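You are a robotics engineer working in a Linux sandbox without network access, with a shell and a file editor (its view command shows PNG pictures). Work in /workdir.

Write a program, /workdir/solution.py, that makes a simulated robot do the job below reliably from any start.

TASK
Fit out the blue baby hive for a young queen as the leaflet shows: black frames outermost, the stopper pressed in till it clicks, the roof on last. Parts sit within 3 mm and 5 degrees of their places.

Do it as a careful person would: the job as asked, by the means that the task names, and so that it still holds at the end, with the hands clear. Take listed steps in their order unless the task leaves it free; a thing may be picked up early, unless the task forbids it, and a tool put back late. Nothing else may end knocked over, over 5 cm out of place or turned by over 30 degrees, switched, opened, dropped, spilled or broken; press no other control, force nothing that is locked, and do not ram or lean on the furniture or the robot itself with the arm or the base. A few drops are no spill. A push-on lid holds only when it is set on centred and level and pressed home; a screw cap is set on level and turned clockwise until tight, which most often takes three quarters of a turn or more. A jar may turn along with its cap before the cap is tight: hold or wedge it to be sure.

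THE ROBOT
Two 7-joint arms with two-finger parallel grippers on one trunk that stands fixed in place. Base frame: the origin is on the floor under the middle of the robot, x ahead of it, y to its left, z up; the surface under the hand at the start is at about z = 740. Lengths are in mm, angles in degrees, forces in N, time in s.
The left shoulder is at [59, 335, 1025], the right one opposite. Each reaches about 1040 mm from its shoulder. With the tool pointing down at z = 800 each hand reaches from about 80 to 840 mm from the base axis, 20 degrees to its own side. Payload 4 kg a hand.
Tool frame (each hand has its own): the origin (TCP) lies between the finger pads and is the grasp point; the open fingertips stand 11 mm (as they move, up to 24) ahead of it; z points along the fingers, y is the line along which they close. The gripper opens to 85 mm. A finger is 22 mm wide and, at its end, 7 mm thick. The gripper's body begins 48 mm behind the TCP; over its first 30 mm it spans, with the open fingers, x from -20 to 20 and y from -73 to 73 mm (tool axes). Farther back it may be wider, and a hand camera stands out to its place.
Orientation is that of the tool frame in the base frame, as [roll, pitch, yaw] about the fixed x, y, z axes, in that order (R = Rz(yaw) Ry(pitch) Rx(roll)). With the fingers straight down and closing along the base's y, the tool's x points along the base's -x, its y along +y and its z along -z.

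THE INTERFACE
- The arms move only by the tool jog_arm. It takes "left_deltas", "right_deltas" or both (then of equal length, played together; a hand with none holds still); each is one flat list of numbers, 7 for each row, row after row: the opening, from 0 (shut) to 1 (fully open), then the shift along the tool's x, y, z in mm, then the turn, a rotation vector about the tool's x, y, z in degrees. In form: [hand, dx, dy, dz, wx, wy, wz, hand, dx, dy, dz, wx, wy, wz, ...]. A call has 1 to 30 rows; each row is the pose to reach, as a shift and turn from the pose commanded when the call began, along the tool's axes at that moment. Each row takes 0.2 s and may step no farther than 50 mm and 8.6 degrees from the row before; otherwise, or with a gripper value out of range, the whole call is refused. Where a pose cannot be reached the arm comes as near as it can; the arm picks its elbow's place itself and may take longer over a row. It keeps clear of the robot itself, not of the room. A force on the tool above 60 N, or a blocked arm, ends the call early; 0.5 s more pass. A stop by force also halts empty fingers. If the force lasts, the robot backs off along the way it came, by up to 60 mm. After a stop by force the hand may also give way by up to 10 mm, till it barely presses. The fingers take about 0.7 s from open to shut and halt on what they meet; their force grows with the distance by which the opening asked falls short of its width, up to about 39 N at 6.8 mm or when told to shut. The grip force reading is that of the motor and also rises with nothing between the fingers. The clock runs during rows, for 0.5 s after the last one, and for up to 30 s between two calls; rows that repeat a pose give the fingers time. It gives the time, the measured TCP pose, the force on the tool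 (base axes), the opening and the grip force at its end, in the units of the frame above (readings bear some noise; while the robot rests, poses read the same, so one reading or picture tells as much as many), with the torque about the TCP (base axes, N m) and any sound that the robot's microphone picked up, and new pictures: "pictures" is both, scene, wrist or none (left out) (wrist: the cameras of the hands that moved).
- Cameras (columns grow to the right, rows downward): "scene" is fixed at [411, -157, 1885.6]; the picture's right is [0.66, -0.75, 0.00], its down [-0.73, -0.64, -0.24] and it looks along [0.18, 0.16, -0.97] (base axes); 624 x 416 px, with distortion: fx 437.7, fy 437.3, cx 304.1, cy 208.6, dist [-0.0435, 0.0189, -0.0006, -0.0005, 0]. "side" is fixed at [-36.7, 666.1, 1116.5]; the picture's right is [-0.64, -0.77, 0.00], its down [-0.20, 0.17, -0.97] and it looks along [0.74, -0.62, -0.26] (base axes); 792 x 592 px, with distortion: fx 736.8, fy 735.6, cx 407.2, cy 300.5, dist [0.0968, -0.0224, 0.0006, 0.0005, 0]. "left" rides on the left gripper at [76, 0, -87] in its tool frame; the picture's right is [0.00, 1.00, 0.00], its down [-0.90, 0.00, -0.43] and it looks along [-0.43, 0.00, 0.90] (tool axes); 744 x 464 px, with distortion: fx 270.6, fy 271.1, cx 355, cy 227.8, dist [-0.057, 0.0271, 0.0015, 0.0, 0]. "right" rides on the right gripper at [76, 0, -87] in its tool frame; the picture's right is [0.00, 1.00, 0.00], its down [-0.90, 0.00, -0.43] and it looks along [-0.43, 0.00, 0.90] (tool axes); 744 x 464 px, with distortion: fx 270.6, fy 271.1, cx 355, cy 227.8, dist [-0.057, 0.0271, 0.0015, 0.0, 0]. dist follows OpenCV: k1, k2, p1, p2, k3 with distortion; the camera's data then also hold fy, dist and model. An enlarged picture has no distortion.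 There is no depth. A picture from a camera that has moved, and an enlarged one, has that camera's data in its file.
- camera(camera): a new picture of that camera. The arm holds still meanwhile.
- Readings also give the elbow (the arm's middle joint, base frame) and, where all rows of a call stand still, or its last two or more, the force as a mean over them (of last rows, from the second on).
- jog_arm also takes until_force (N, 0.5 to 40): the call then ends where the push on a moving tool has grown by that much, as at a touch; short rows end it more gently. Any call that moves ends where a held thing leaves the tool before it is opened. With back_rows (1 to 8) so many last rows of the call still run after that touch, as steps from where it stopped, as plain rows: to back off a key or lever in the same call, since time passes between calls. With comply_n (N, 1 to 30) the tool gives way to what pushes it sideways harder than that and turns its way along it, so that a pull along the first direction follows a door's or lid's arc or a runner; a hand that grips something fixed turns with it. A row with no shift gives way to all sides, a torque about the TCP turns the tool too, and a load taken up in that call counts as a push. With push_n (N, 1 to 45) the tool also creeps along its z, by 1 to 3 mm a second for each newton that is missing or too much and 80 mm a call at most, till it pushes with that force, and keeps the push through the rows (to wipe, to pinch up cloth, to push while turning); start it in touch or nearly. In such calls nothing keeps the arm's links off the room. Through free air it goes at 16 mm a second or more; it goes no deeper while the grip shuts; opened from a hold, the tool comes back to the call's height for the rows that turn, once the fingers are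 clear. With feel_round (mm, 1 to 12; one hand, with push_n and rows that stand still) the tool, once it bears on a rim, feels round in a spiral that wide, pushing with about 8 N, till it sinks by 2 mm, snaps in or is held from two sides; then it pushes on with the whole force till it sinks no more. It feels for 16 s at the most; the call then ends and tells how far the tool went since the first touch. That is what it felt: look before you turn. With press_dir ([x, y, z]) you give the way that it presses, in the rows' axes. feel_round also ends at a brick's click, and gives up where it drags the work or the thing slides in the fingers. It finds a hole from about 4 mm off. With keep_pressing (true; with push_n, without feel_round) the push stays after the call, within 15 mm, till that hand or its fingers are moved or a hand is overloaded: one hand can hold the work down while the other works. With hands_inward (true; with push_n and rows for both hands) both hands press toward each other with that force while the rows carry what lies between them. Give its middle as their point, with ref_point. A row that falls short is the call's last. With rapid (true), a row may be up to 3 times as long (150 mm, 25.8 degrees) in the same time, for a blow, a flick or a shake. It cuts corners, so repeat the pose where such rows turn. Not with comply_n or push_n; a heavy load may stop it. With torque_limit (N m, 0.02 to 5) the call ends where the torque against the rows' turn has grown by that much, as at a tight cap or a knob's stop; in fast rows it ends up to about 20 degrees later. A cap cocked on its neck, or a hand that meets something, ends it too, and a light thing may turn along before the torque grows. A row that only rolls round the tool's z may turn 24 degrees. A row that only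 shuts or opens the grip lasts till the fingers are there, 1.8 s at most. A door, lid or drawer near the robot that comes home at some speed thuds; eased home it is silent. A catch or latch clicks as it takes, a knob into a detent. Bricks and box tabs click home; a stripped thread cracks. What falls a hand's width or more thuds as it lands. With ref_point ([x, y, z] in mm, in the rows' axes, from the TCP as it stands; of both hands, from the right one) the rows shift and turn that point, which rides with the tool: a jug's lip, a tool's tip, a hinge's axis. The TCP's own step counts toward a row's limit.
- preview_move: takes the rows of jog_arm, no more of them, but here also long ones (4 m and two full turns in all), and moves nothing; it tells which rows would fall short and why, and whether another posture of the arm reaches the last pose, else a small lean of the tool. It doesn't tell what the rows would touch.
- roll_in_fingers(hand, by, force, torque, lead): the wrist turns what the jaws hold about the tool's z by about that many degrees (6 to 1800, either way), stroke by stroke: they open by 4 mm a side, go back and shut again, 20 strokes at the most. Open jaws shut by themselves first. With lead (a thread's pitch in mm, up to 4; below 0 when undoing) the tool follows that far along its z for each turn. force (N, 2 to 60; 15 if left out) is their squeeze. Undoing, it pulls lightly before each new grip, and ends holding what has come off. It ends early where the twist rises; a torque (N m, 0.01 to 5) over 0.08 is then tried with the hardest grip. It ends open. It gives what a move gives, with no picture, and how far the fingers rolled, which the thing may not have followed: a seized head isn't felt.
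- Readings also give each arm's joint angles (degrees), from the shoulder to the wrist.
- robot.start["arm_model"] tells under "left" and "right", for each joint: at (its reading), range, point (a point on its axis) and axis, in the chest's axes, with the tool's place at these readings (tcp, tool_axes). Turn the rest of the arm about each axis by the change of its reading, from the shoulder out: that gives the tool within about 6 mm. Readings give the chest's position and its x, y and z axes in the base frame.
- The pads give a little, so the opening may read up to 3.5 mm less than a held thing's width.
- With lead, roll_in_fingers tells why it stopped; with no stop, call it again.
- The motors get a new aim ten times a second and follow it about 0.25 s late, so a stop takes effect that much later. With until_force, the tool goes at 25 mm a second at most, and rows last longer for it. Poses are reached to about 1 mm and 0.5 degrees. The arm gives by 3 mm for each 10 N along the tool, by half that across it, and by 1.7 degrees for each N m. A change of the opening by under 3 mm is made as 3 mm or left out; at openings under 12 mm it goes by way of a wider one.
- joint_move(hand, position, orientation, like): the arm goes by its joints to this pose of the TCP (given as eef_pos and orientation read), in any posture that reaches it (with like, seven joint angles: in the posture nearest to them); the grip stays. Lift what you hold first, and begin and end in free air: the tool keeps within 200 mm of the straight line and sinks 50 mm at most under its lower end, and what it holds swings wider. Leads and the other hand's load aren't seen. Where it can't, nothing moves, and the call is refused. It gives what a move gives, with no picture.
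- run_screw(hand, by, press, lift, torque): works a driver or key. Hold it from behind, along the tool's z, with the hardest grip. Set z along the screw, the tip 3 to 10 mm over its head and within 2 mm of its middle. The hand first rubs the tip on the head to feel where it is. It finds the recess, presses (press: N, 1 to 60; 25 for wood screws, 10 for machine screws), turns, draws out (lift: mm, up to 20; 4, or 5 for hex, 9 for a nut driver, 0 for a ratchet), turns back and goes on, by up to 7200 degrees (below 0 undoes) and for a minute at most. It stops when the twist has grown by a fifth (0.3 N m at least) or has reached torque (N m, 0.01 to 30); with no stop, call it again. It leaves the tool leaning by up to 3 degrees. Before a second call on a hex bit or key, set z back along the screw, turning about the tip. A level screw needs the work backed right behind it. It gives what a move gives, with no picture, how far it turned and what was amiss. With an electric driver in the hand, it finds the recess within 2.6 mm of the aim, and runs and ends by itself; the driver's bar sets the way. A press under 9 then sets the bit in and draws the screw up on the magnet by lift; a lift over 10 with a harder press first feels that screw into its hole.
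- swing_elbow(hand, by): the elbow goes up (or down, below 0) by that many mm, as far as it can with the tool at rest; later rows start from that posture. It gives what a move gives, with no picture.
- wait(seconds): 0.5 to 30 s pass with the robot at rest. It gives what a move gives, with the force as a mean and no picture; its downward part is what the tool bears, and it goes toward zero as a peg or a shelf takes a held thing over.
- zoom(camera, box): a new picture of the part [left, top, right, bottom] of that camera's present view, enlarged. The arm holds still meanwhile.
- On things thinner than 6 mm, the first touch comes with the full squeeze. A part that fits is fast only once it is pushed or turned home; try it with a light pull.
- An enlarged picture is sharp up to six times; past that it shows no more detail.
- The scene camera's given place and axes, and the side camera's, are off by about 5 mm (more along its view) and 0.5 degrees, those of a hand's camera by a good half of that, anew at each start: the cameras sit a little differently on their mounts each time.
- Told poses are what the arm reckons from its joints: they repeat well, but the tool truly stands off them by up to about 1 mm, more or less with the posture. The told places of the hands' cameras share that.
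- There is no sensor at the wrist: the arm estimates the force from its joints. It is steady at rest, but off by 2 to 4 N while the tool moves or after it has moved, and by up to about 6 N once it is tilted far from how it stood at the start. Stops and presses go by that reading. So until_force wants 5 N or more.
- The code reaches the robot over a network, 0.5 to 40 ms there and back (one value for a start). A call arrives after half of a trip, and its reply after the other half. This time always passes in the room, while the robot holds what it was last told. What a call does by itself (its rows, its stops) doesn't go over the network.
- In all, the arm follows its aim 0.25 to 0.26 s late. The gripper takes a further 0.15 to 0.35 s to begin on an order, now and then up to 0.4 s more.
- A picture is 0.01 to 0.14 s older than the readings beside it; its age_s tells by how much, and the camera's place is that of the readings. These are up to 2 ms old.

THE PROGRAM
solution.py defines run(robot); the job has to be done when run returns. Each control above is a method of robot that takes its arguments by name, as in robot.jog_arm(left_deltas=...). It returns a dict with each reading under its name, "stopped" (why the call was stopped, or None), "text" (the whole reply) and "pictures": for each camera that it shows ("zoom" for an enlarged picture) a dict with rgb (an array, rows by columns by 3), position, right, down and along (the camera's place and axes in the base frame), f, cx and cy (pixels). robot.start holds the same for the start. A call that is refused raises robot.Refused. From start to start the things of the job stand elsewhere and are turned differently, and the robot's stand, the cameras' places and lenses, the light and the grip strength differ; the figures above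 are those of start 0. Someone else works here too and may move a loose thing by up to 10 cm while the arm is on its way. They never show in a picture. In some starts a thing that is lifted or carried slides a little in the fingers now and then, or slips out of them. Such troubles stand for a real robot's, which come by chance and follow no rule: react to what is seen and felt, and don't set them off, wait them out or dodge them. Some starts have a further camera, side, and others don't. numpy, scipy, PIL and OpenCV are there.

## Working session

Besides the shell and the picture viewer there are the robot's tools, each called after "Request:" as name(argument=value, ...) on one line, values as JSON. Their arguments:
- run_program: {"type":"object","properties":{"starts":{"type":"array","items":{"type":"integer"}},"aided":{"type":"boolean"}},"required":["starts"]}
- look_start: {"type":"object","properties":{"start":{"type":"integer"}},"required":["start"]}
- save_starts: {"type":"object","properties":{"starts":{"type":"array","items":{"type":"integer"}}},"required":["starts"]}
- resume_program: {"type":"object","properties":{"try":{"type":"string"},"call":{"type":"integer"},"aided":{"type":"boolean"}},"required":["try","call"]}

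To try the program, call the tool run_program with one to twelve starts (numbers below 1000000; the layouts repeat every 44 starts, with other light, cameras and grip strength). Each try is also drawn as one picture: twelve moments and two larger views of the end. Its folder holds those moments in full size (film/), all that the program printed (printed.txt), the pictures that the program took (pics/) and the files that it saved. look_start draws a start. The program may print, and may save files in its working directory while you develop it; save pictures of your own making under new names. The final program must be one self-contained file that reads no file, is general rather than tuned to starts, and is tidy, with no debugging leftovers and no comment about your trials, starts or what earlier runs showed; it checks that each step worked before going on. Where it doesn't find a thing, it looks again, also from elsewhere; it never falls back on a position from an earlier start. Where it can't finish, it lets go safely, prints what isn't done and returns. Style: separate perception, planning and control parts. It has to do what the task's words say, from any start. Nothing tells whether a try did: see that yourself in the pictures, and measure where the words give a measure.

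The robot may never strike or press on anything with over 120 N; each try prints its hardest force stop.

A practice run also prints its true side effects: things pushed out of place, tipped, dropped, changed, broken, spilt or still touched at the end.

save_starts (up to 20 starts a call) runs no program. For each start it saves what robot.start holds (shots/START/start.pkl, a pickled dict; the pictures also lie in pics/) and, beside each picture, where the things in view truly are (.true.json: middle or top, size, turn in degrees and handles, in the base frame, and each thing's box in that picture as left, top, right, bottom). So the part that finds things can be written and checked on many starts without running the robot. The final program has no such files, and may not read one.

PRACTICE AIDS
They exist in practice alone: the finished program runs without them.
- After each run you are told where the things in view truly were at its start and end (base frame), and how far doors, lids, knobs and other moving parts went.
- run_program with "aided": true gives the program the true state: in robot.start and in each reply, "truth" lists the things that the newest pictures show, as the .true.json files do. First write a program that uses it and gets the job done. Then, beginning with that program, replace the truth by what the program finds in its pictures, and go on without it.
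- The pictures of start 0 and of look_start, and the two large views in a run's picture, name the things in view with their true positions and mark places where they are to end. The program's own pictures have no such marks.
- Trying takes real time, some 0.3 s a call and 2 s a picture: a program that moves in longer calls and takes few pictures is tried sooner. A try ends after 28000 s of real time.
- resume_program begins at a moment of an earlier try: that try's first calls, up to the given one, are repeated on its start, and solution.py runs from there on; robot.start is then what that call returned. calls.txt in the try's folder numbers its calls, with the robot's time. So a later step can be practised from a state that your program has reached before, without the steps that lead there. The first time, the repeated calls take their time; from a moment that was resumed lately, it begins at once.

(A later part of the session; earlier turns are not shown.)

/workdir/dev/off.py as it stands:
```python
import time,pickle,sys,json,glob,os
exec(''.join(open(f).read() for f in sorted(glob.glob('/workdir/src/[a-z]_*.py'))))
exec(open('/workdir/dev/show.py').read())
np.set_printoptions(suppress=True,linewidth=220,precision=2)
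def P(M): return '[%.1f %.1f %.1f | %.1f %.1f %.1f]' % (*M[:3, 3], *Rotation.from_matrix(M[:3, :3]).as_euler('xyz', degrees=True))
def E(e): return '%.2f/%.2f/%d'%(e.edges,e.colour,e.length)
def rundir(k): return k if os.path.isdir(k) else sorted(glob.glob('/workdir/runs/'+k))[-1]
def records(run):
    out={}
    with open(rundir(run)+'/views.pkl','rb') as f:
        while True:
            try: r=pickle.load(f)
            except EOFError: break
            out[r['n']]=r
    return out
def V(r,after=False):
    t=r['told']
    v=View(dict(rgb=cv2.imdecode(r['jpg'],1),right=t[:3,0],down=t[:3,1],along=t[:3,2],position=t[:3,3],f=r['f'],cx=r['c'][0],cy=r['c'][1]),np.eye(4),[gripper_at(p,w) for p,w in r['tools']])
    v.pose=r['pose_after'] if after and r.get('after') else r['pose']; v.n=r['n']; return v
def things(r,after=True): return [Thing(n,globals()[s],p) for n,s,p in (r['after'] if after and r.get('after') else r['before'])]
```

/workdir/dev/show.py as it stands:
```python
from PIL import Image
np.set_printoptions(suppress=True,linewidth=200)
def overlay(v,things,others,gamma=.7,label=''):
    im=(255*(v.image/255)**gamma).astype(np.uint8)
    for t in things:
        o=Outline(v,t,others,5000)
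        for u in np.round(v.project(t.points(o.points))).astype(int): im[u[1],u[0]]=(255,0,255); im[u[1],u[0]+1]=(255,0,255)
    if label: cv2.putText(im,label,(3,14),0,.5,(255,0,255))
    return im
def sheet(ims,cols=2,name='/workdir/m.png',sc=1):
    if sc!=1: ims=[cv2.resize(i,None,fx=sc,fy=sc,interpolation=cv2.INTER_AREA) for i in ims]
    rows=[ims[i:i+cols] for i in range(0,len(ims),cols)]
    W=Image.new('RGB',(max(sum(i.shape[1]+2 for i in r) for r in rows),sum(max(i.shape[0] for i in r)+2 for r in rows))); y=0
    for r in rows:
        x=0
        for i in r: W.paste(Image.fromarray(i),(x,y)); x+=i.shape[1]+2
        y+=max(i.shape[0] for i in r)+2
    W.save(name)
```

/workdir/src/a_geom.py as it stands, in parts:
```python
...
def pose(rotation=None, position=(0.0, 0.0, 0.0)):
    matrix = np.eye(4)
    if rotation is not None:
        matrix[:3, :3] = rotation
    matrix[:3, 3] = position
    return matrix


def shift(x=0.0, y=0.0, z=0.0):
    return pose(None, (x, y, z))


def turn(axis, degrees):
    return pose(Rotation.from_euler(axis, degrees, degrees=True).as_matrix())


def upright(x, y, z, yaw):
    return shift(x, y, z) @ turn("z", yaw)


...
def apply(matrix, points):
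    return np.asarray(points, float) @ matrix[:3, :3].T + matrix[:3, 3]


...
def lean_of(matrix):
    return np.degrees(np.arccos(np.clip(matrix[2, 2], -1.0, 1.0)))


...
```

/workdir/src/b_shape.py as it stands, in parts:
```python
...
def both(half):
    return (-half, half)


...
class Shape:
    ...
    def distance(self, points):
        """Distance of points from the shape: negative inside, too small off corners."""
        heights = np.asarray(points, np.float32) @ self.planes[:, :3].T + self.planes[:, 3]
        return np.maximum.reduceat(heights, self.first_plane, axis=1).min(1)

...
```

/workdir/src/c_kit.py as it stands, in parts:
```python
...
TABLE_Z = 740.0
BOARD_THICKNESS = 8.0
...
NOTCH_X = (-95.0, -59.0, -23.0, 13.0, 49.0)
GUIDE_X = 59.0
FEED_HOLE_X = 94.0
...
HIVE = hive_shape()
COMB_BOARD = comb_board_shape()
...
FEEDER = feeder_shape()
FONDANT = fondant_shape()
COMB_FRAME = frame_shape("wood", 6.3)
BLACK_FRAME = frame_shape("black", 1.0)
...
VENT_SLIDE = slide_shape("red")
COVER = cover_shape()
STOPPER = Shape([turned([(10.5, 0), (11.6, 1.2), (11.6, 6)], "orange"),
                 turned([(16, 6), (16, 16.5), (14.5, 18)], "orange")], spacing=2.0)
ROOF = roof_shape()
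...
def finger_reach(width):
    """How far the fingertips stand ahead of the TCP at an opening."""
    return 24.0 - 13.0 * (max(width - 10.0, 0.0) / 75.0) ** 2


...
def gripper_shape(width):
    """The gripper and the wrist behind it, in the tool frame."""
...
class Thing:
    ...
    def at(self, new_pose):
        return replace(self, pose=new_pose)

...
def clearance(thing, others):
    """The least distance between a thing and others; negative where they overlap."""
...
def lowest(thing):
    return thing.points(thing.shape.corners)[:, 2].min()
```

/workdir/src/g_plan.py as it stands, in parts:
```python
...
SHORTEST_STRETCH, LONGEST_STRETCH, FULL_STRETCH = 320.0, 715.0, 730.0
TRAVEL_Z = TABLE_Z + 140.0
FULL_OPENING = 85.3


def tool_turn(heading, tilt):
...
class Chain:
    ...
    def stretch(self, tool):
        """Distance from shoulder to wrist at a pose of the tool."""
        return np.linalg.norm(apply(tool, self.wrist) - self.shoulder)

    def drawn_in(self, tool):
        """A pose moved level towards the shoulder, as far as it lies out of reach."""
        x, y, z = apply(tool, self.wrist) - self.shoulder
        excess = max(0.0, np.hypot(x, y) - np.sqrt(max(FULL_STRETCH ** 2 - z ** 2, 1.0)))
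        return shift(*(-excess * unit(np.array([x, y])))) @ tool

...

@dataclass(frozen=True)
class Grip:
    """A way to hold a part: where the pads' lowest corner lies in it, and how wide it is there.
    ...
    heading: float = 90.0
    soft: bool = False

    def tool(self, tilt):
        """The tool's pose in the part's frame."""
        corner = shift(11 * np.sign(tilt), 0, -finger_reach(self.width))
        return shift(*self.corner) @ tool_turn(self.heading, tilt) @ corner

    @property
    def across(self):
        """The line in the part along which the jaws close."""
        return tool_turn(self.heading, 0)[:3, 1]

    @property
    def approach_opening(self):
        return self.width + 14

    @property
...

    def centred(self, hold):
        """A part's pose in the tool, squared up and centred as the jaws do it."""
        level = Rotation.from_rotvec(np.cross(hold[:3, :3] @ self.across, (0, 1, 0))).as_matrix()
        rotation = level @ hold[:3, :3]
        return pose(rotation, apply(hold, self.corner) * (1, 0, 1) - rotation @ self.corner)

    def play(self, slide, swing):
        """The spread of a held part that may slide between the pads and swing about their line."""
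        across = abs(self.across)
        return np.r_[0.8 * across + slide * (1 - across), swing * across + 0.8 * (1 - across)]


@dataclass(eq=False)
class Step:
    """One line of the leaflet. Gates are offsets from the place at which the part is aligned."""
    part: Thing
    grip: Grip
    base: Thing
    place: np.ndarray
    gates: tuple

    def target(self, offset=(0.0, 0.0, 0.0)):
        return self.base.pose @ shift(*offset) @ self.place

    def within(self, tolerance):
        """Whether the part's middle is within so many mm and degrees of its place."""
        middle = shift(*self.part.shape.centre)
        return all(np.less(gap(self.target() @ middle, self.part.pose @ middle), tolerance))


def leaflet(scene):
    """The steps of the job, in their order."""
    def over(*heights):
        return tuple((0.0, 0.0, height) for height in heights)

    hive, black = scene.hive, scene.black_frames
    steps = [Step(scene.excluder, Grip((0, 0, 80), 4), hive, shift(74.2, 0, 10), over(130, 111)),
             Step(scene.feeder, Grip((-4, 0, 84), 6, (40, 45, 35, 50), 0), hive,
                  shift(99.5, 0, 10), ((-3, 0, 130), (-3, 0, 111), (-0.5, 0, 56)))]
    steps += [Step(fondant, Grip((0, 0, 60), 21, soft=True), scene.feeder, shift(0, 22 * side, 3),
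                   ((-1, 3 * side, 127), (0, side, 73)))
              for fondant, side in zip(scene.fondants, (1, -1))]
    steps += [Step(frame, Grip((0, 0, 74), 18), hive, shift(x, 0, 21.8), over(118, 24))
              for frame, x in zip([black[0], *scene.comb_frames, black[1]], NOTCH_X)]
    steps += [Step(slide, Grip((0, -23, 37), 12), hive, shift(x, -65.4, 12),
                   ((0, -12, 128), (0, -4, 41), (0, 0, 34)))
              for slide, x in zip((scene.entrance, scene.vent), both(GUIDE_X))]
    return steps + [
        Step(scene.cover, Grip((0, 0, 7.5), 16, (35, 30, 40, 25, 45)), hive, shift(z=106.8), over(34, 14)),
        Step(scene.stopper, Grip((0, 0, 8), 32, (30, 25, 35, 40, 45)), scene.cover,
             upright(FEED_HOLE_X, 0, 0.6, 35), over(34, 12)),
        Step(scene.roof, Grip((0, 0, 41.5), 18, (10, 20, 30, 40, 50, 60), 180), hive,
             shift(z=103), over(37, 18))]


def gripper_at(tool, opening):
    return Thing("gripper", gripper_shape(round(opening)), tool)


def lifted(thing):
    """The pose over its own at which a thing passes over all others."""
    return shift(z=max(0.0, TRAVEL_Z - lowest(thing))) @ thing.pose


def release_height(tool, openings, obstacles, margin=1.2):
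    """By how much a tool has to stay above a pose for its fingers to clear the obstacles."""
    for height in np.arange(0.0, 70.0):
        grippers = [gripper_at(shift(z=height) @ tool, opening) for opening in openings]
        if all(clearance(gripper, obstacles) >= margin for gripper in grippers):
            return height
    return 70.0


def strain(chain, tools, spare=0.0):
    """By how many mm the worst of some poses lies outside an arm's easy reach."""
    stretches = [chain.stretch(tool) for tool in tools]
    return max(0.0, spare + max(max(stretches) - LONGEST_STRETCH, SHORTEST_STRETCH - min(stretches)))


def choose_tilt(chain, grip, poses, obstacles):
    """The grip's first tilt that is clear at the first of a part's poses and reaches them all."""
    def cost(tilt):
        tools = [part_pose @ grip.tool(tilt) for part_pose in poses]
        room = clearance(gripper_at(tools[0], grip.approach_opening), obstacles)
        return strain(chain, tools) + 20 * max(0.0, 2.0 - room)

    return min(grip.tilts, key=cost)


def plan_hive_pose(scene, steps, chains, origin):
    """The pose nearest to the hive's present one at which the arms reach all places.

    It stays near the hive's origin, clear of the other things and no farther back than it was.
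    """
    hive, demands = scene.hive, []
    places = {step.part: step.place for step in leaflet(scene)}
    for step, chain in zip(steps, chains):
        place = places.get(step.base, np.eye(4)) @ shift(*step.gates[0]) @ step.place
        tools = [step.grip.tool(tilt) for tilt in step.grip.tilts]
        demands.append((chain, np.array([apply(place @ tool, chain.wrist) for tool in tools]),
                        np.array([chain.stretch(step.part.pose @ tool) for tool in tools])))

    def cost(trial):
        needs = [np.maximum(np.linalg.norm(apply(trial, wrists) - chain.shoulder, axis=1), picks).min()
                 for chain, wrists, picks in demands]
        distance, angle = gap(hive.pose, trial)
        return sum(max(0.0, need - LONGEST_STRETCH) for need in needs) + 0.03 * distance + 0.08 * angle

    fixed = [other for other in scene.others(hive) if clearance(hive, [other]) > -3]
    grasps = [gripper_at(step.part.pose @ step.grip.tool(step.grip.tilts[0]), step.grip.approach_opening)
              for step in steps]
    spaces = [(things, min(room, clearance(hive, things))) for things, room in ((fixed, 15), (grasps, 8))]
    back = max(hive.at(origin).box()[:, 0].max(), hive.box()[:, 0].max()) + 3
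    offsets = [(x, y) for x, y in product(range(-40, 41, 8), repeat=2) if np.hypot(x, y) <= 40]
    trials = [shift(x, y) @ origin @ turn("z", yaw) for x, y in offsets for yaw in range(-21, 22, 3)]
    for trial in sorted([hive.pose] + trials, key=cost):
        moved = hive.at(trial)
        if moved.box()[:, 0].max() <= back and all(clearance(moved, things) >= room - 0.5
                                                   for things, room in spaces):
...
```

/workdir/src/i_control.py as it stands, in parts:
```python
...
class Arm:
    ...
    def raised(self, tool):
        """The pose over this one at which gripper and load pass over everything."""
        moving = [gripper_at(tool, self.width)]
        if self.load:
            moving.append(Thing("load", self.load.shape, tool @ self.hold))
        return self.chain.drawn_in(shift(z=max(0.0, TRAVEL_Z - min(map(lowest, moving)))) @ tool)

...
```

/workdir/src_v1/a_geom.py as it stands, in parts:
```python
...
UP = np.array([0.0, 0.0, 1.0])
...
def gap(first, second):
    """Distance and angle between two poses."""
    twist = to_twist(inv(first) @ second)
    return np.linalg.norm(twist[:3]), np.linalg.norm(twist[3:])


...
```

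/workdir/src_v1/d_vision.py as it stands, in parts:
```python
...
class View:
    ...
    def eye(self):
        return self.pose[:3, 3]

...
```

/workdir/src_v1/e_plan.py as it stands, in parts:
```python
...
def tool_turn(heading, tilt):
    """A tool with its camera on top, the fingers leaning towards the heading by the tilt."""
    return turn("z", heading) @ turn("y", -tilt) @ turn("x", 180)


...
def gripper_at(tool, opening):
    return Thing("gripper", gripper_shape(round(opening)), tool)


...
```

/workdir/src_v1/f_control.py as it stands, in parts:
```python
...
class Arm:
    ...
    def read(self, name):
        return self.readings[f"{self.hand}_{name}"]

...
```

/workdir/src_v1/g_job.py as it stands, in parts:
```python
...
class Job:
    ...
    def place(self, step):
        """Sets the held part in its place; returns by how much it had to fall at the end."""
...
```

View /workdir/m.png

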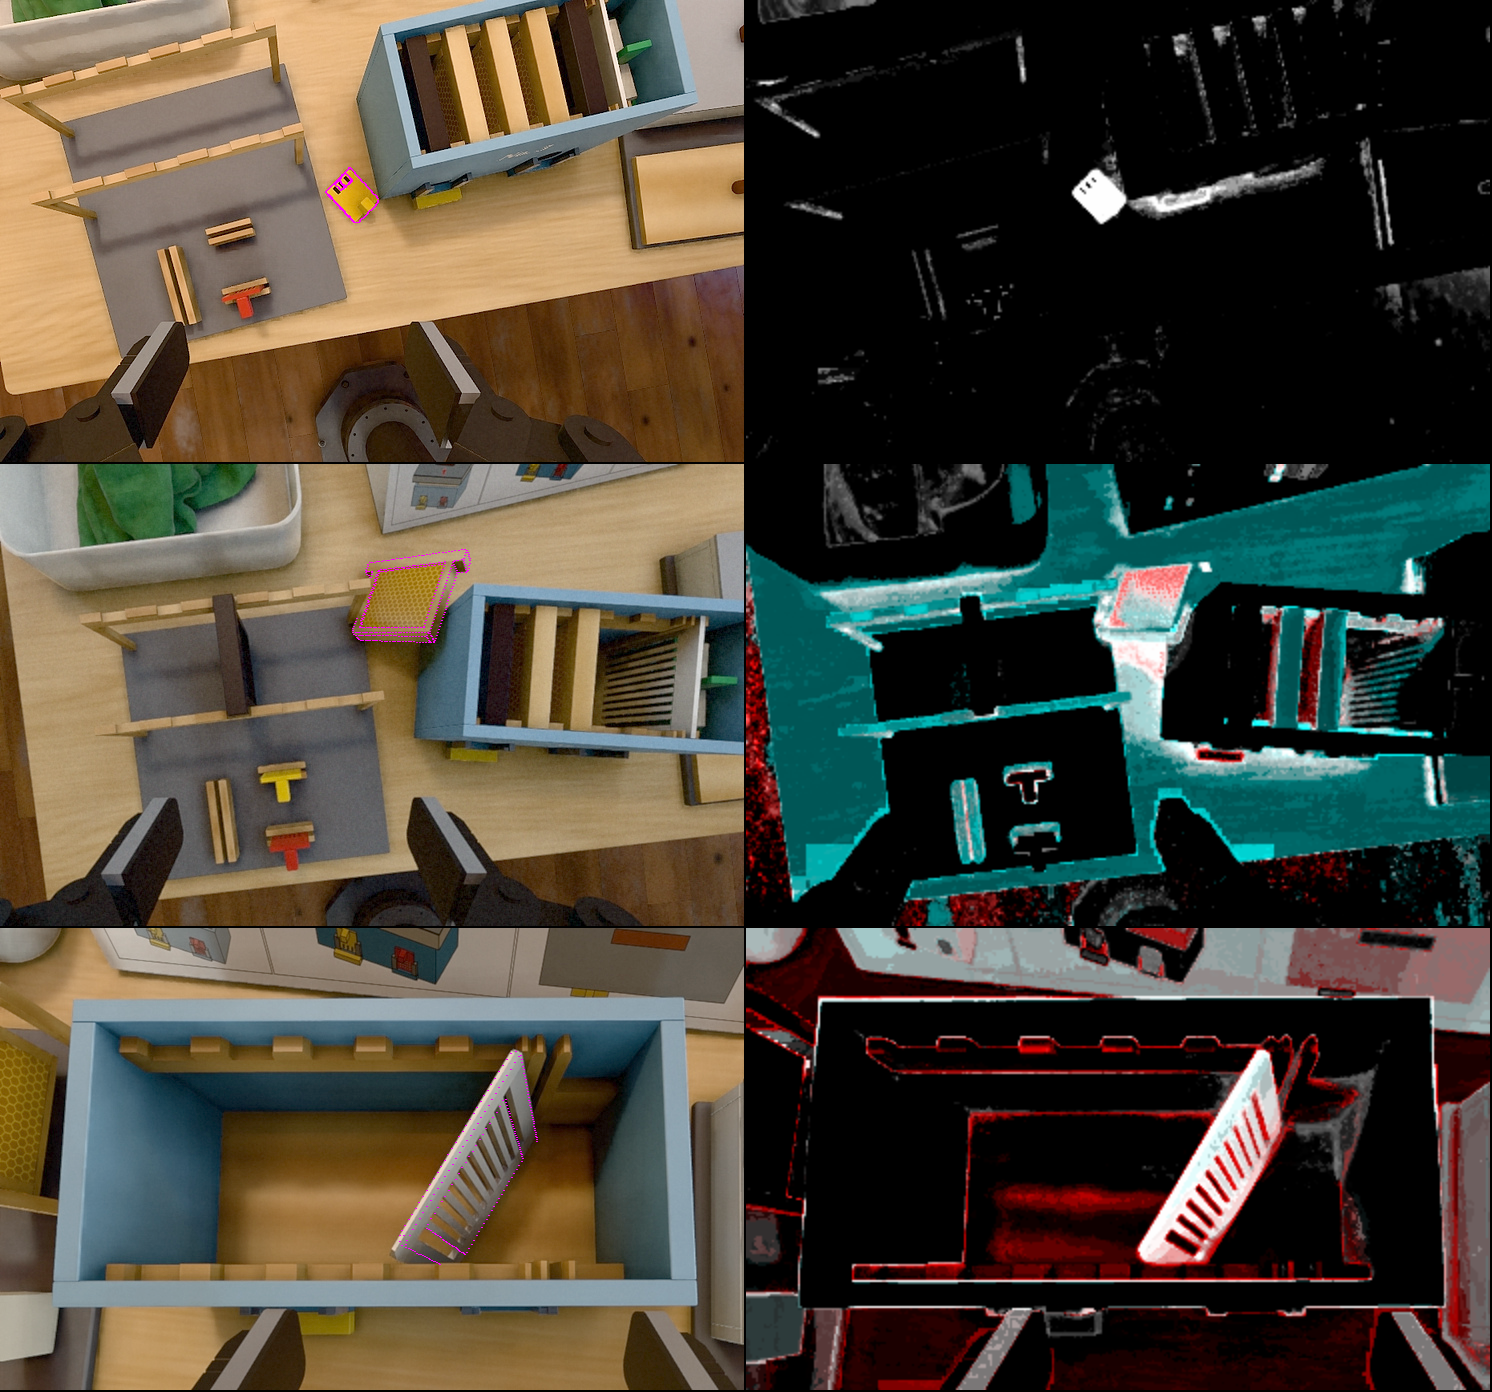

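```bash
cd /workdir && grep -n -B6 -A3 'no way' runs/018_start7/log.txt runs/018_start8/log.txt | cut -c1-230 | head -40; python3 - <<'E'
exec(open('/workdir/dev/off.py').read())
g=gripper_shape(30); print(len(g.edge), len(g.planes), len(HIVE.edge), len(HIVE.planes), len(COMB_BOARD.edge))
R=records('018_start10'); th=things(R[90]); 
t=gripper_at(th[0].pose@shift(0,0,110)@tool_turn(90,40),30)
t0=time.time()
for _ in range(20): c=clearance(t,th)
print((time.time()-t0)/20,c)
t0=time.time()
for _ in range(20): c=clearance(t,[t.at(t.pose@turn('x',90))])
print((time.time()-t0)/20,c)
t0=time.time(); gripper_shape(31); print(time.time()-t0)
E
```

```text
runs/018_start7/log.txt-397-c315 v89 search black frame [556.9 -388.7 740.9 | 0.4 -3.9 -2.9] 0.72/0.71/348
runs/018_start7/log.txt-398-c315 v89 search black frame [551.5 -366.4 747.8 | 1.2 -2.8 -2.0] 0.53/0.80/396
runs/018_start7/log.txt-399-c315 v89 search comb frame False False
runs/018_start7/log.txt-400-c315 v89 search entrance slide False False
runs/018_start7/log.txt-401-   .c316 jog_a l t735 [443.5, -288.1, 910.5] w 85.3 0.1 F [0.9, -1.4, -0.4] q [68, 70, -36, 50, 95, 92, -114]   {'left hand out of reach, approached as far as the arm can': 'row 10 (row 10: the arm woul
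runs/018_start7/log.txt-402-   .c317 jog_a l t736 [443.8, -288.0, 971.0] w 85.3 0.0 F [0.1, -1.8, -0.2] q [68, 66, -38, 47, 94, 94, -108]   
runs/018_start7/log.txt:403:Not done: black frame, comb frame, black frame, entrance slide, inner cover, stopper, roof. Stopped because it found no way there; nothing moved.
runs/018_start7/log.txt-404-   .c319 jog_a l t742 [519.7, 340.3, 1037.5] w 85.3 0.1 F [0.7, -0.9, 0.1] q [-81, 14, -89, 122, 46, 23, -41]   
runs/018_start7/log.txt-405-   .c320 jog_a l t743 [519.7, 340.2, 1037.6] w 85.3 0.0 F [0.8, -0.9, 0.1] q [-81, 14, -89, 122, 46, 23, -41]   
runs/018_start7/log.txt-406-   .c321 jog_a r t745 [619.6, -265.4, 1013.1] w 85.3 0.0 F [-2.8, 3.4, -0.5] q [-61, 75, -81, 90, 0, 45, 84]   
--
runs/018_start8/log.txt-596-   .c496 jog_a l t825 [589.2, 78.8, 1013.3] w 85.3 0.1 F [0.1, 0.3, 0.3] q [-11, 41, -71, 87, 60, 64, -55]   
runs/018_start8/log.txt-597-   .c498 jog_a l t827 [553.2, -56.9, 1013.4] w 85.3 0.0 F [0.6, 1.6, 1.8] q [12, 44, -64, 76, 62, 71, -64]   
runs/018_start8/log.txt-598-   .c499 jog_a l t828 [553.3, -56.6, 1013.6] w 85.3 0.1 F [0.6, 1.6, 1.9] q [12, 44, -64, 76, 62, 71, -64]   
runs/018_start8/log.txt-599-c500 v152 search hive [673.3 -11.1 739.9 | -0.2 -0.1 99.7] 0.93/0.58/3340
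runs/018_start8/log.txt-600-c500 v152 hive plan [673.3 -11.1 739.9 | -0.2 -0.1 99.7] -> [673.3 -11.1 739.9 | -0.2 -0.1 99.7]
runs/018_start8/log.txt-601-   .c501 jog_a l t838 [553.2, -56.5, 1073.6] w 85.3 0.1 F [0.5, -0.1, 1.2] q [13, 42, -66, 68, 59, 78, -59]   
runs/018_start8/log.txt:602:Not done: inner cover, stopper, roof. Stopped because it found no way there; nothing moved.
runs/018_start8/log.txt-603-   .c503 jog_a l t842 [520.2, 340.3, 1039.9] w 85.3 0.1 F [0.8, -0.1, 1.6] q [-77, 26, -97, 121, 65, 36, -58]   
runs/018_start8/log.txt-604-   .c504 jog_a l t843 [520.2, 340.2, 1039.9] w 85.3 0.0 F [0.9, 0.0, 1.6] q [-77, 26, -97, 121, 65, 36, -58]   
runs/018_start8/log.txt-605-c504 v152 cpu 124.58475773299999
3908 128 2272 248 2528
0.004045176506042481 -5.5940437
0.0009250879287719726 -8.5
0.04593658447265625
```

```bash
cd /workdir && python3 - <<'E'
def sub(path, old, new, count=1):
    s=open(path).read(); assert s.count(old)>=1, (path, old); open(path,'w').write(s.replace(old,new,count))
def cut(path, a, b, new):
    s=open(path).read(); i=s.index(a); j=s.index(b,i) if b else len(s); open(path,'w').write(s[:i]+new+s[j:])
p='src/g_plan.py'
sub(p,'''TRAVEL_Z = TABLE_Z + 140.0
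FULL_OPENING = 85.3
''','''FULL_OPENING = 85.3
STEEPEST_LEAN = 68.0
''')
cut(p,'@dataclass(frozen=True)\nclass Grip:','    @property\n    def approach_opening','''@dataclass(frozen=True, eq=False)
class Grip:
    """A way to hold a part: the tool's pose in it, its width there, and how poor the hold is.

    A soft part must not be squeezed.
    """
    tool: np.ndarray
    width: float
    cost: float = 0.0
    soft: bool = False

''')
cut(p,'    def centred(self, hold):','@dataclass(eq=False)\nclass Step','''    def centred(self, hold):
        """A part's pose in the tool, squared up and centred as the jaws do it."""
        pinch = apply(self.tool, (0, 0, finger_reach(self.width) - 5))
        level = Rotation.from_rotvec(np.cross(hold[:3, :3] @ self.tool[:3, 1], (0, 1, 0))).as_matrix()
        rotation = level @ hold[:3, :3]
        return pose(rotation, apply(hold, pinch) * (1, 0, 1) - rotation @ pinch)

    def play(self, slide, swing):
        """The spread of a held part that may slide between the pads and swing about their line."""
        across = abs(self.tool[:3, 1])
        return np.r_[0.8 * across + slide * (1 - across), swing * across + 0.8 * (1 - across)]

    def twinned(self, twin):
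        return replace(self, tool=twin @ self.tool)


def top_grips(corner, width, tilts=(40, 35, 45, 30, 50), heading=90.0, soft=False):
    """Grips from above with the pads' lowest corner at a point, the best tilt first."""
    from_corner = shift(11, 0, -finger_reach(width))
    return [Grip(shift(*corner) @ tool_turn(heading, tilt) @ from_corner, width, 0.5 * rank, soft)
            for rank, tilt in enumerate(tilts)]


def face_grips(shape, axis, low, high, soft):
    """Grips, from all sides, on the two faces of a shape that lie at these places along an axis."""
    across, plane, width = np.eye(3)[axis], np.delete(np.eye(3), axis, axis=0), high - low
    ranges = [np.arange(first + 0.5, last, 1.5) for first, last in zip(plane @ shape.low, plane @ shape.high)]
    cells = np.array(list(product(*ranges))) @ plane

    def filled(*levels):
        return np.array([shape.distance(cells + level * across) < 0 for level in levels])

    blocked = filled(*(level for out in (0.6, 4, 8, 12) for level in (low - out, high + out))).any(0)
    faces, blocked = cells[filled(low + 0.3, high - 0.3).all(0) & ~blocked], cells[blocked]
    middle = (low + high) / 2 * across
    for angle in np.radians(np.arange(0, 360, 15) if len(faces) else []):
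        ahead = (np.cos(angle), np.sin(angle)) @ plane
        rotation = np.c_[np.cross(across, ahead), across, ahead]
        (xs, _, zs), (blocked_xs, _, blocked_zs) = (faces @ rotation).T, (blocked @ rotation).T
        best = {}
        for x, depth in product(np.arange(xs.min() - 7, xs.max() + 7, 1.0), (10, 20)):
            under = abs(xs - x) < 11
            tip = min(zs[under].min(initial=1e3) + depth,
                      blocked_zs[abs(blocked_xs - x) < 12.8].min(initial=1e3) - 2)
            under &= zs < tip
            if under.sum() < 16:
                continue
            lever = np.linalg.norm(faces[under].mean(0) + middle - shape.centre)
            cost = 600 / under.sum() + 0.1 * lever + 0.8 * abs(xs[under].mean() - x)
            key = round(x / 12), depth
            best[key] = min(best.get(key, (np.inf,)), (cost, x, tip))
        for (cost, x, tip), roll in product(set(best.values()), (0, 180)):
            tool = pose(rotation, middle) @ shift(x, 0, tip - finger_reach(width)) @ turn("z", roll)
            yield Grip(tool, width, cost, soft)


@lru_cache(maxsize=None)
def any_grips(shape, soft):
    """Grips on all pairs of opposite faces that fit between the jaws, the best first."""
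    bodies = [solid.corners for solid in shape.solids] + [shape.corners]
    spans = {(axis, corners[:, axis].min(), corners[:, axis].max())
             for corners in bodies for axis in range(3) if np.ptp(corners[:, axis]) <= 72}
    grips = [grip for span in sorted(spans) for grip in face_grips(shape, *span, soft)]
    return sorted(grips, key=lambda grip: grip.cost)


''')
sub(p,'''    """One line of the leaflet. Gates are offsets from the place at which the part is aligned."""
    part: Thing
    grip: Grip
''','''    """One line of the leaflet, with the grips that can set the part in its place.

    Gates are offsets from the place at which the part is aligned on its way there.
    """
    part: Thing
    grips: list
''')
cut(p,'    def within(self, tolerance):','def gripper_at','''    def within(self, tolerance):
        """Whether the part's middle is within so many mm and degrees of its place."""
        middle = shift(*self.part.shape.centre)
        return any(np.less(gap(self.target() @ middle, self.part.pose @ twin @ middle), tolerance).all()
                   for twin in self.part.twins())


def leaflet(scene):
    """The steps of the job, in their order."""
    def over(*heights):
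        return tuple((0.0, 0.0, height) for height in heights)

    hive, black = scene.hive, scene.black_frames
    steps = [Step(scene.excluder, top_grips((0, 0, 80), 4), hive, shift(74.2, 0, 10), over(130, 111)),
             Step(scene.feeder, top_grips((-4, 0, 84), 6, (40, 45, 35, 50), 0), hive,
                  shift(99.5, 0, 10), ((-3, 0, 130), (-3, 0, 111), (-0.5, 0, 56)))]
    steps += [Step(fondant, top_grips((0, 0, 60), 21, soft=True), scene.feeder, shift(0, 22 * side, 3),
                   ((-1, 3 * side, 127), (0, side, 73)))
              for fondant, side in zip(scene.fondants, (1, -1))]
    steps += [Step(frame, top_grips((0, 0, 74), 18), hive, shift(x, 0, 21.8), over(118, 24))
              for frame, x in zip([black[0], *scene.comb_frames, black[1]], NOTCH_X)]
    steps += [Step(slide, top_grips((0, -23, 37), 12, (40, 35, 45, 30, 50, 60)), hive,
                   shift(x, -65.4, 12), ((0, -12, 128), (0, -4, 41), (0, 0, 34)))
              for slide, x in zip((scene.entrance, scene.vent), both(GUIDE_X))]
    return steps + [
        Step(scene.cover, top_grips((0, 0, 7.5), 16, (35, 30, 40, 25, 45)), hive,
             shift(z=106.8), over(34, 14)),
        Step(scene.stopper, top_grips((0, 0, 8), 32, (30, 25, 35, 40, 45)), scene.cover,
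             upright(FEED_HOLE_X, 0, 0.6, 35), over(34, 12)),
        Step(scene.roof, top_grips((0, 0, 41.5), 18, (10, 20, 30, 40, 50, 60), 180), hive,
             shift(z=103), over(37, 18))]


''')
cut(p,'def lifted(thing):','def release_height','''def raised(chain, tool, carried, height):
    """The pose over a tool's at which the things that move with it are above a height."""
    return chain.drawn_in(shift(z=max(0.0, height - min(map(lowest, carried)))) @ tool)


''')
cut(p,'def choose_tilt(','def plan_hive_pose','''def easiest_grip(chain, grips, poses, obstacles):
    """The first grip that is clear at the first of a part's poses and reaches them all."""
    def cost(grip):
        tools = [part_pose @ grip.tool for part_pose in poses]
        room = clearance(gripper_at(tools[0], grip.approach_opening), obstacles)
        return strain(chain, tools) + 20 * max(0.0, 2.0 - room)

    return min(grips, key=cost)


''')
sub(p,'''        tools = [step.grip.tool(tilt) for tilt in step.grip.tilts]
''','''        tools = [grip.tool for grip in step.grips]
''')
sub(p,'''    grasps = [gripper_at(step.part.pose @ step.grip.tool(step.grip.tilts[0]), step.grip.approach_opening)
              for step in steps]''','''    grasps = [gripper_at(step.part.pose @ step.grips[0].tool, step.grips[0].approach_opening)
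              for step in steps]''')
E
cat > src/h_pick.py <<'E'


@dataclass(eq=False)
class Pick:
    """How an arm takes up a part that is turned by a twin.

    The hand comes down to the entry and leaves by the exit; both are shifts from the grip.
    """
    chain: Chain
    twin: np.ndarray
    grip: Grip
    entry: np.ndarray = None
    exit: np.ndarray = None


def least_room(things, tools, obstacles):
    """The least clearance of things that ride with a tool along straight legs."""
    room = 25.0
    for start, end in zip(tools, tools[1:]):
        length = np.linalg.norm(end[:3, 3] - start[:3, 3])
        for share in np.linspace(0, 1, int(length / 10) + 2)[1:] if length > 1 else []:
            moved = shift(*(start[:3, 3] + share * (end - start)[:3, 3] - tools[0][:3, 3]))
            room = min(room, *(clearance(thing.at(moved @ thing.pose), obstacles) for thing in things))
            if room < -4:
                return room
    return room


def hands_fit(held, grip):
    """Whether one hand can come for a grip, and the other then draw back from the held one."""
    giver, taker = (gripper_at(each.tool, each.approach_opening) for each in (held, grip))
    return held.tool[:3, 2] @ grip.tool[:3, 2] < 0.62 and all(
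        clearance(one.at(one.pose @ shift(z=-back)), [other]) > 4
        for back in (0, 12, 30) for one, other in ((giver, taker), (taker, giver)))


def meeting_pose(left_tool, right_tool, middle, height):
    """A part's pose before the chest at which both hands reach their tools in it with ease."""
    wanted = [(0.6, -0.7, -0.35), (0.6, 0.7, -0.35), UP]
    given = [left_tool[:3, 2], right_tool[:3, 2], left_tool[:3, 0]]
    rotation = Rotation.align_vectors(wanted, given, weights=(1, 1, 0.02))[0].as_matrix()
    return pose(rotation, (600, 0, height) - rotation @ middle)


class Fetching:
    """Plans how a step's part gets into a hand that can set it in its place.

    The hands pass the part between them if it does not lie so that one of them can take
    it by one of the step's own grips. The first chain is that of the usual hand.
    """

    def __init__(self, step, chains):
        self.step, self.part, self.chains = step, step.part, chains
        self.soft = step.grips[0].soft
        self.failed = []

    def other(self, chain):
        return self.chains[chain is self.chains[0]]

    def placing_cost(self, chain, grip):
        """How hard it is for an arm to set the part in its place by one of the step's grips."""
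        tools = [self.step.target(offset) @ grip.tool for offset in (self.step.gates[0], (0, 0, 0))]
        excess = strain(chain, tools)
        usual = chain is self.chains[0]
        return grip.cost + excess + 12 * (not usual) if excess < (40 if usual else 12) else np.inf

    def free(self, grip):
        """Whether the open hand can come straight along its fingers for a grip."""
        hand = gripper_at(grip.tool, grip.approach_opening)
        return all(clearance(hand.at(grip.tool @ shift(z=-back)), [self.part.at(np.eye(4))]) > 0.8
                   for back in (0, 15, 35))

    def last_pass(self, taker, held):
        """The best twin and grip of the step's own by which an arm can take the part over."""
        options = sorted(product(self.part.twins(), self.step.grips),
                         key=lambda option: self.placing_cost(taker, option[1]))
        return next((Pick(taker, twin, grip) for twin, grip in options
                     if self.placing_cost(taker, grip) < np.inf and hands_fit(held, grip.twinned(twin))), None)

    def next_pass(self, giver, held):
        """How the other arm takes the part over: for good, or to pass it back. None if it can't."""
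        taker = self.other(giver)
        last = self.last_pass(taker, held)
        if last or min(self.placing_cost(giver, grip) for grip in self.step.grips) == np.inf:
            return last
        options = sorted(any_grips(self.part.shape, self.soft),
                         key=lambda grip: grip.cost + 12 * held.tool[:3, 2] @ grip.tool[:3, 2])
        return next((Pick(taker, np.eye(4), grip) for grip in options[:400]
                     if hands_fit(held, grip) and self.free(grip) and self.last_pass(giver, grip)), None)

    def _options(self, own):
        """Picks by the step's own grips or by any others, each with the least that it costs."""
        part, step = self.part, self.step
        twins = part.twins() if own or part.symmetry < 90 else [np.eye(4)]
        grips = step.grips if own else any_grips(part.shape, self.soft)
        for twin, grip in product(twins, grips):
            tool = part.pose @ twin @ grip.tool
            lean = 180 - lean_of(tool)
            if lean > STEEPEST_LEAN:
                continue
            again = sum(np.less(gap(tool, earlier), (12, 25)).all() for earlier in self.failed)
            for chain in self.chains:
                if not SHORTEST_STRETCH - 30 < chain.stretch(tool) < FULL_STRETCH + 3:
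                    continue
                cost = strain(chain, [tool]) + 15 * again + max(0.0, lean - 50) / 2
                if own:
                    cost += self.placing_cost(chain, grip) + gap(part.pose @ twin, step.target())[1] / 30
                else:
                    cost += 40 + grip.cost + lean / 10 + 3 * (tool[0, 0] < 0) + 3 * (chain is self.chains[0])
                yield cost, Pick(chain, twin, grip)

    def _route(self, pick, obstacles, height):
        """Sets a pick's entry and exit; returns what its lack of room costs."""
        grip, part = pick.grip, self.part.at(self.part.pose @ pick.twin)
        tool = part.pose @ grip.tool
        wide, shut = gripper_at(tool, grip.approach_opening), gripper_at(tool, grip.width)
        floor = np.clip(lowest(part), TABLE_Z, TABLE_Z + BOARD_THICKNESS)
        room = min(lowest(shut) - floor + 0.5, lowest(wide) - floor + 0.5, clearance(wide, obstacles))
        if room < 0.3 or clearance(shut, obstacles) < 0.3:
            return np.inf

        def way(things, blockers, shifts, least):
            for aside in shifts:
                moved = [thing.at(shift(*aside) @ thing.pose) for thing in things]
                corner = shift(*aside) @ tool
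                legs = [tool, corner, raised(pick.chain, corner, moved, height)]
                if pick.chain.stretch(corner) < FULL_STRETCH + 3 and all(
                        least_room([thing], legs, blockers) > bound for thing, bound in zip(things, least)):
                    return shift(*aside)
            return None

        backwards = [-back * tool[:3, 2] for back in (0, 30, 80)]
        pick.entry = way([wide], obstacles + [part], backwards, [min(room, 1.0) - 0.3])
        if pick.entry is None:
            return np.inf
        sideways = [apply(turn("z", angle), (length, 0, 6)) for length in (15, 45) for angle in range(0, 360, 45)]
        scrape = min(clearance(part, obstacles), 0.0) - 1.5
        pick.exit = way([part, shut], obstacles, backwards + sideways, [scrape, 0.0])
        cost = 6 * max(0.0, 3.0 - room)
        if pick.exit is None:
            pick.exit, cost = pick.entry, cost + 25
        return cost

    def pick(self, obstacles, height):
        """The best way to take up the part among obstacles that end below a height, or None."""
        best, least = None, np.inf
        for own in (True, False):
            for cost, pick in sorted(self._options(own), key=lambda option: option[0]) if own or least > 45 else []:
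                if cost >= least - 2:
                    break
                cost += self._route(pick, obstacles, height)
                if cost < least and not own:
                    held = pick.grip.twinned(pick.twin)
                    if not self.last_pass(self.other(pick.chain), held):
                        cost += 15 if cost + 15 < least and self.next_pass(pick.chain, held) else np.inf
                if cost < least:
                    best, least = pick, cost
        return best
E
cat > dev/g1.py <<'E'
exec(open('/workdir/dev/off.py').read())
for n in 'EXCLUDER FEEDER FONDANT COMB_FRAME BLACK_FRAME VENT_SLIDE COVER STOPPER ROOF'.split():
    t0=time.time(); G=any_grips(globals()[n],False); ws={}
    for g in G: ws.setdefault((int(abs(g.tool[:3,1]).argmax()),round(float(g.width),1)),[]).append(g.cost)
    print(n,len(G),'%.1fs'%(time.time()-t0),{k:(len(v),round(float(min(v)),1)) for k,v in ws.items()})
E
python3 - <<'E'
s=open('/workdir/src/i_control.py').read(); print(s[:10])
E
python3 dev/g1.py
```

```text
# ======
EXCLUDER 1132 0.3s {(0, 4.0): (1132, 6.5)}
FEEDER 2324 0.9s {(0, 30.0): (956, 4.0), (0, 3.0): (208, 5.3), (1, 6.0): (236, 6.4), (0, 22.4): (150, 16.6), (2, 70.0): (698, 17.1), (1, 3.0): (76, 20.2)}
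FONDANT 1758 0.3s {(1, 35.0): (612, 2.9), (2, 72.0): (456, 3.4), (0, 21.0): (690, 3.5)}
COMB_FRAME 1244 0.5s {(0, 18.0): (1064, 9.1), (2, 10.6): (180, 16.2)}
BLACK_FRAME 1856 0.5s {(0, 18.0): (1064, 9.1), (2, 10.6): (384, 11.8), (1, 7.0): (360, 12.0), (2, 7.5): (48, 17.2)}
VENT_SLIDE 1782 0.3s {(1, 4.0): (580, 4.3), (2, 12.0): (144, 9.1), (0, 12.0): (170, 9.2), (1, 26.0): (288, 14.5), (2, 54.0): (244, 17.4), (0, 40.0): (356, 17.7)}
COVER 2252 0.9s {(2, 6.0): (1816, 7.0), (2, 22.0): (288, 9.8), (0, 16.0): (74, 22.9), (1, 16.0): (74, 22.9)}
STOPPER 808 0.2s {(2, 18.0): (288, 3.8), (0, 32.0): (260, 21.6), (1, 32.0): (260, 21.6)}
ROOF 2156 2.0s {(1, 18.0): (332, 6.0), (1, 8.0): (1212, 10.0), (0, 8.0): (612, 16.2)}
```

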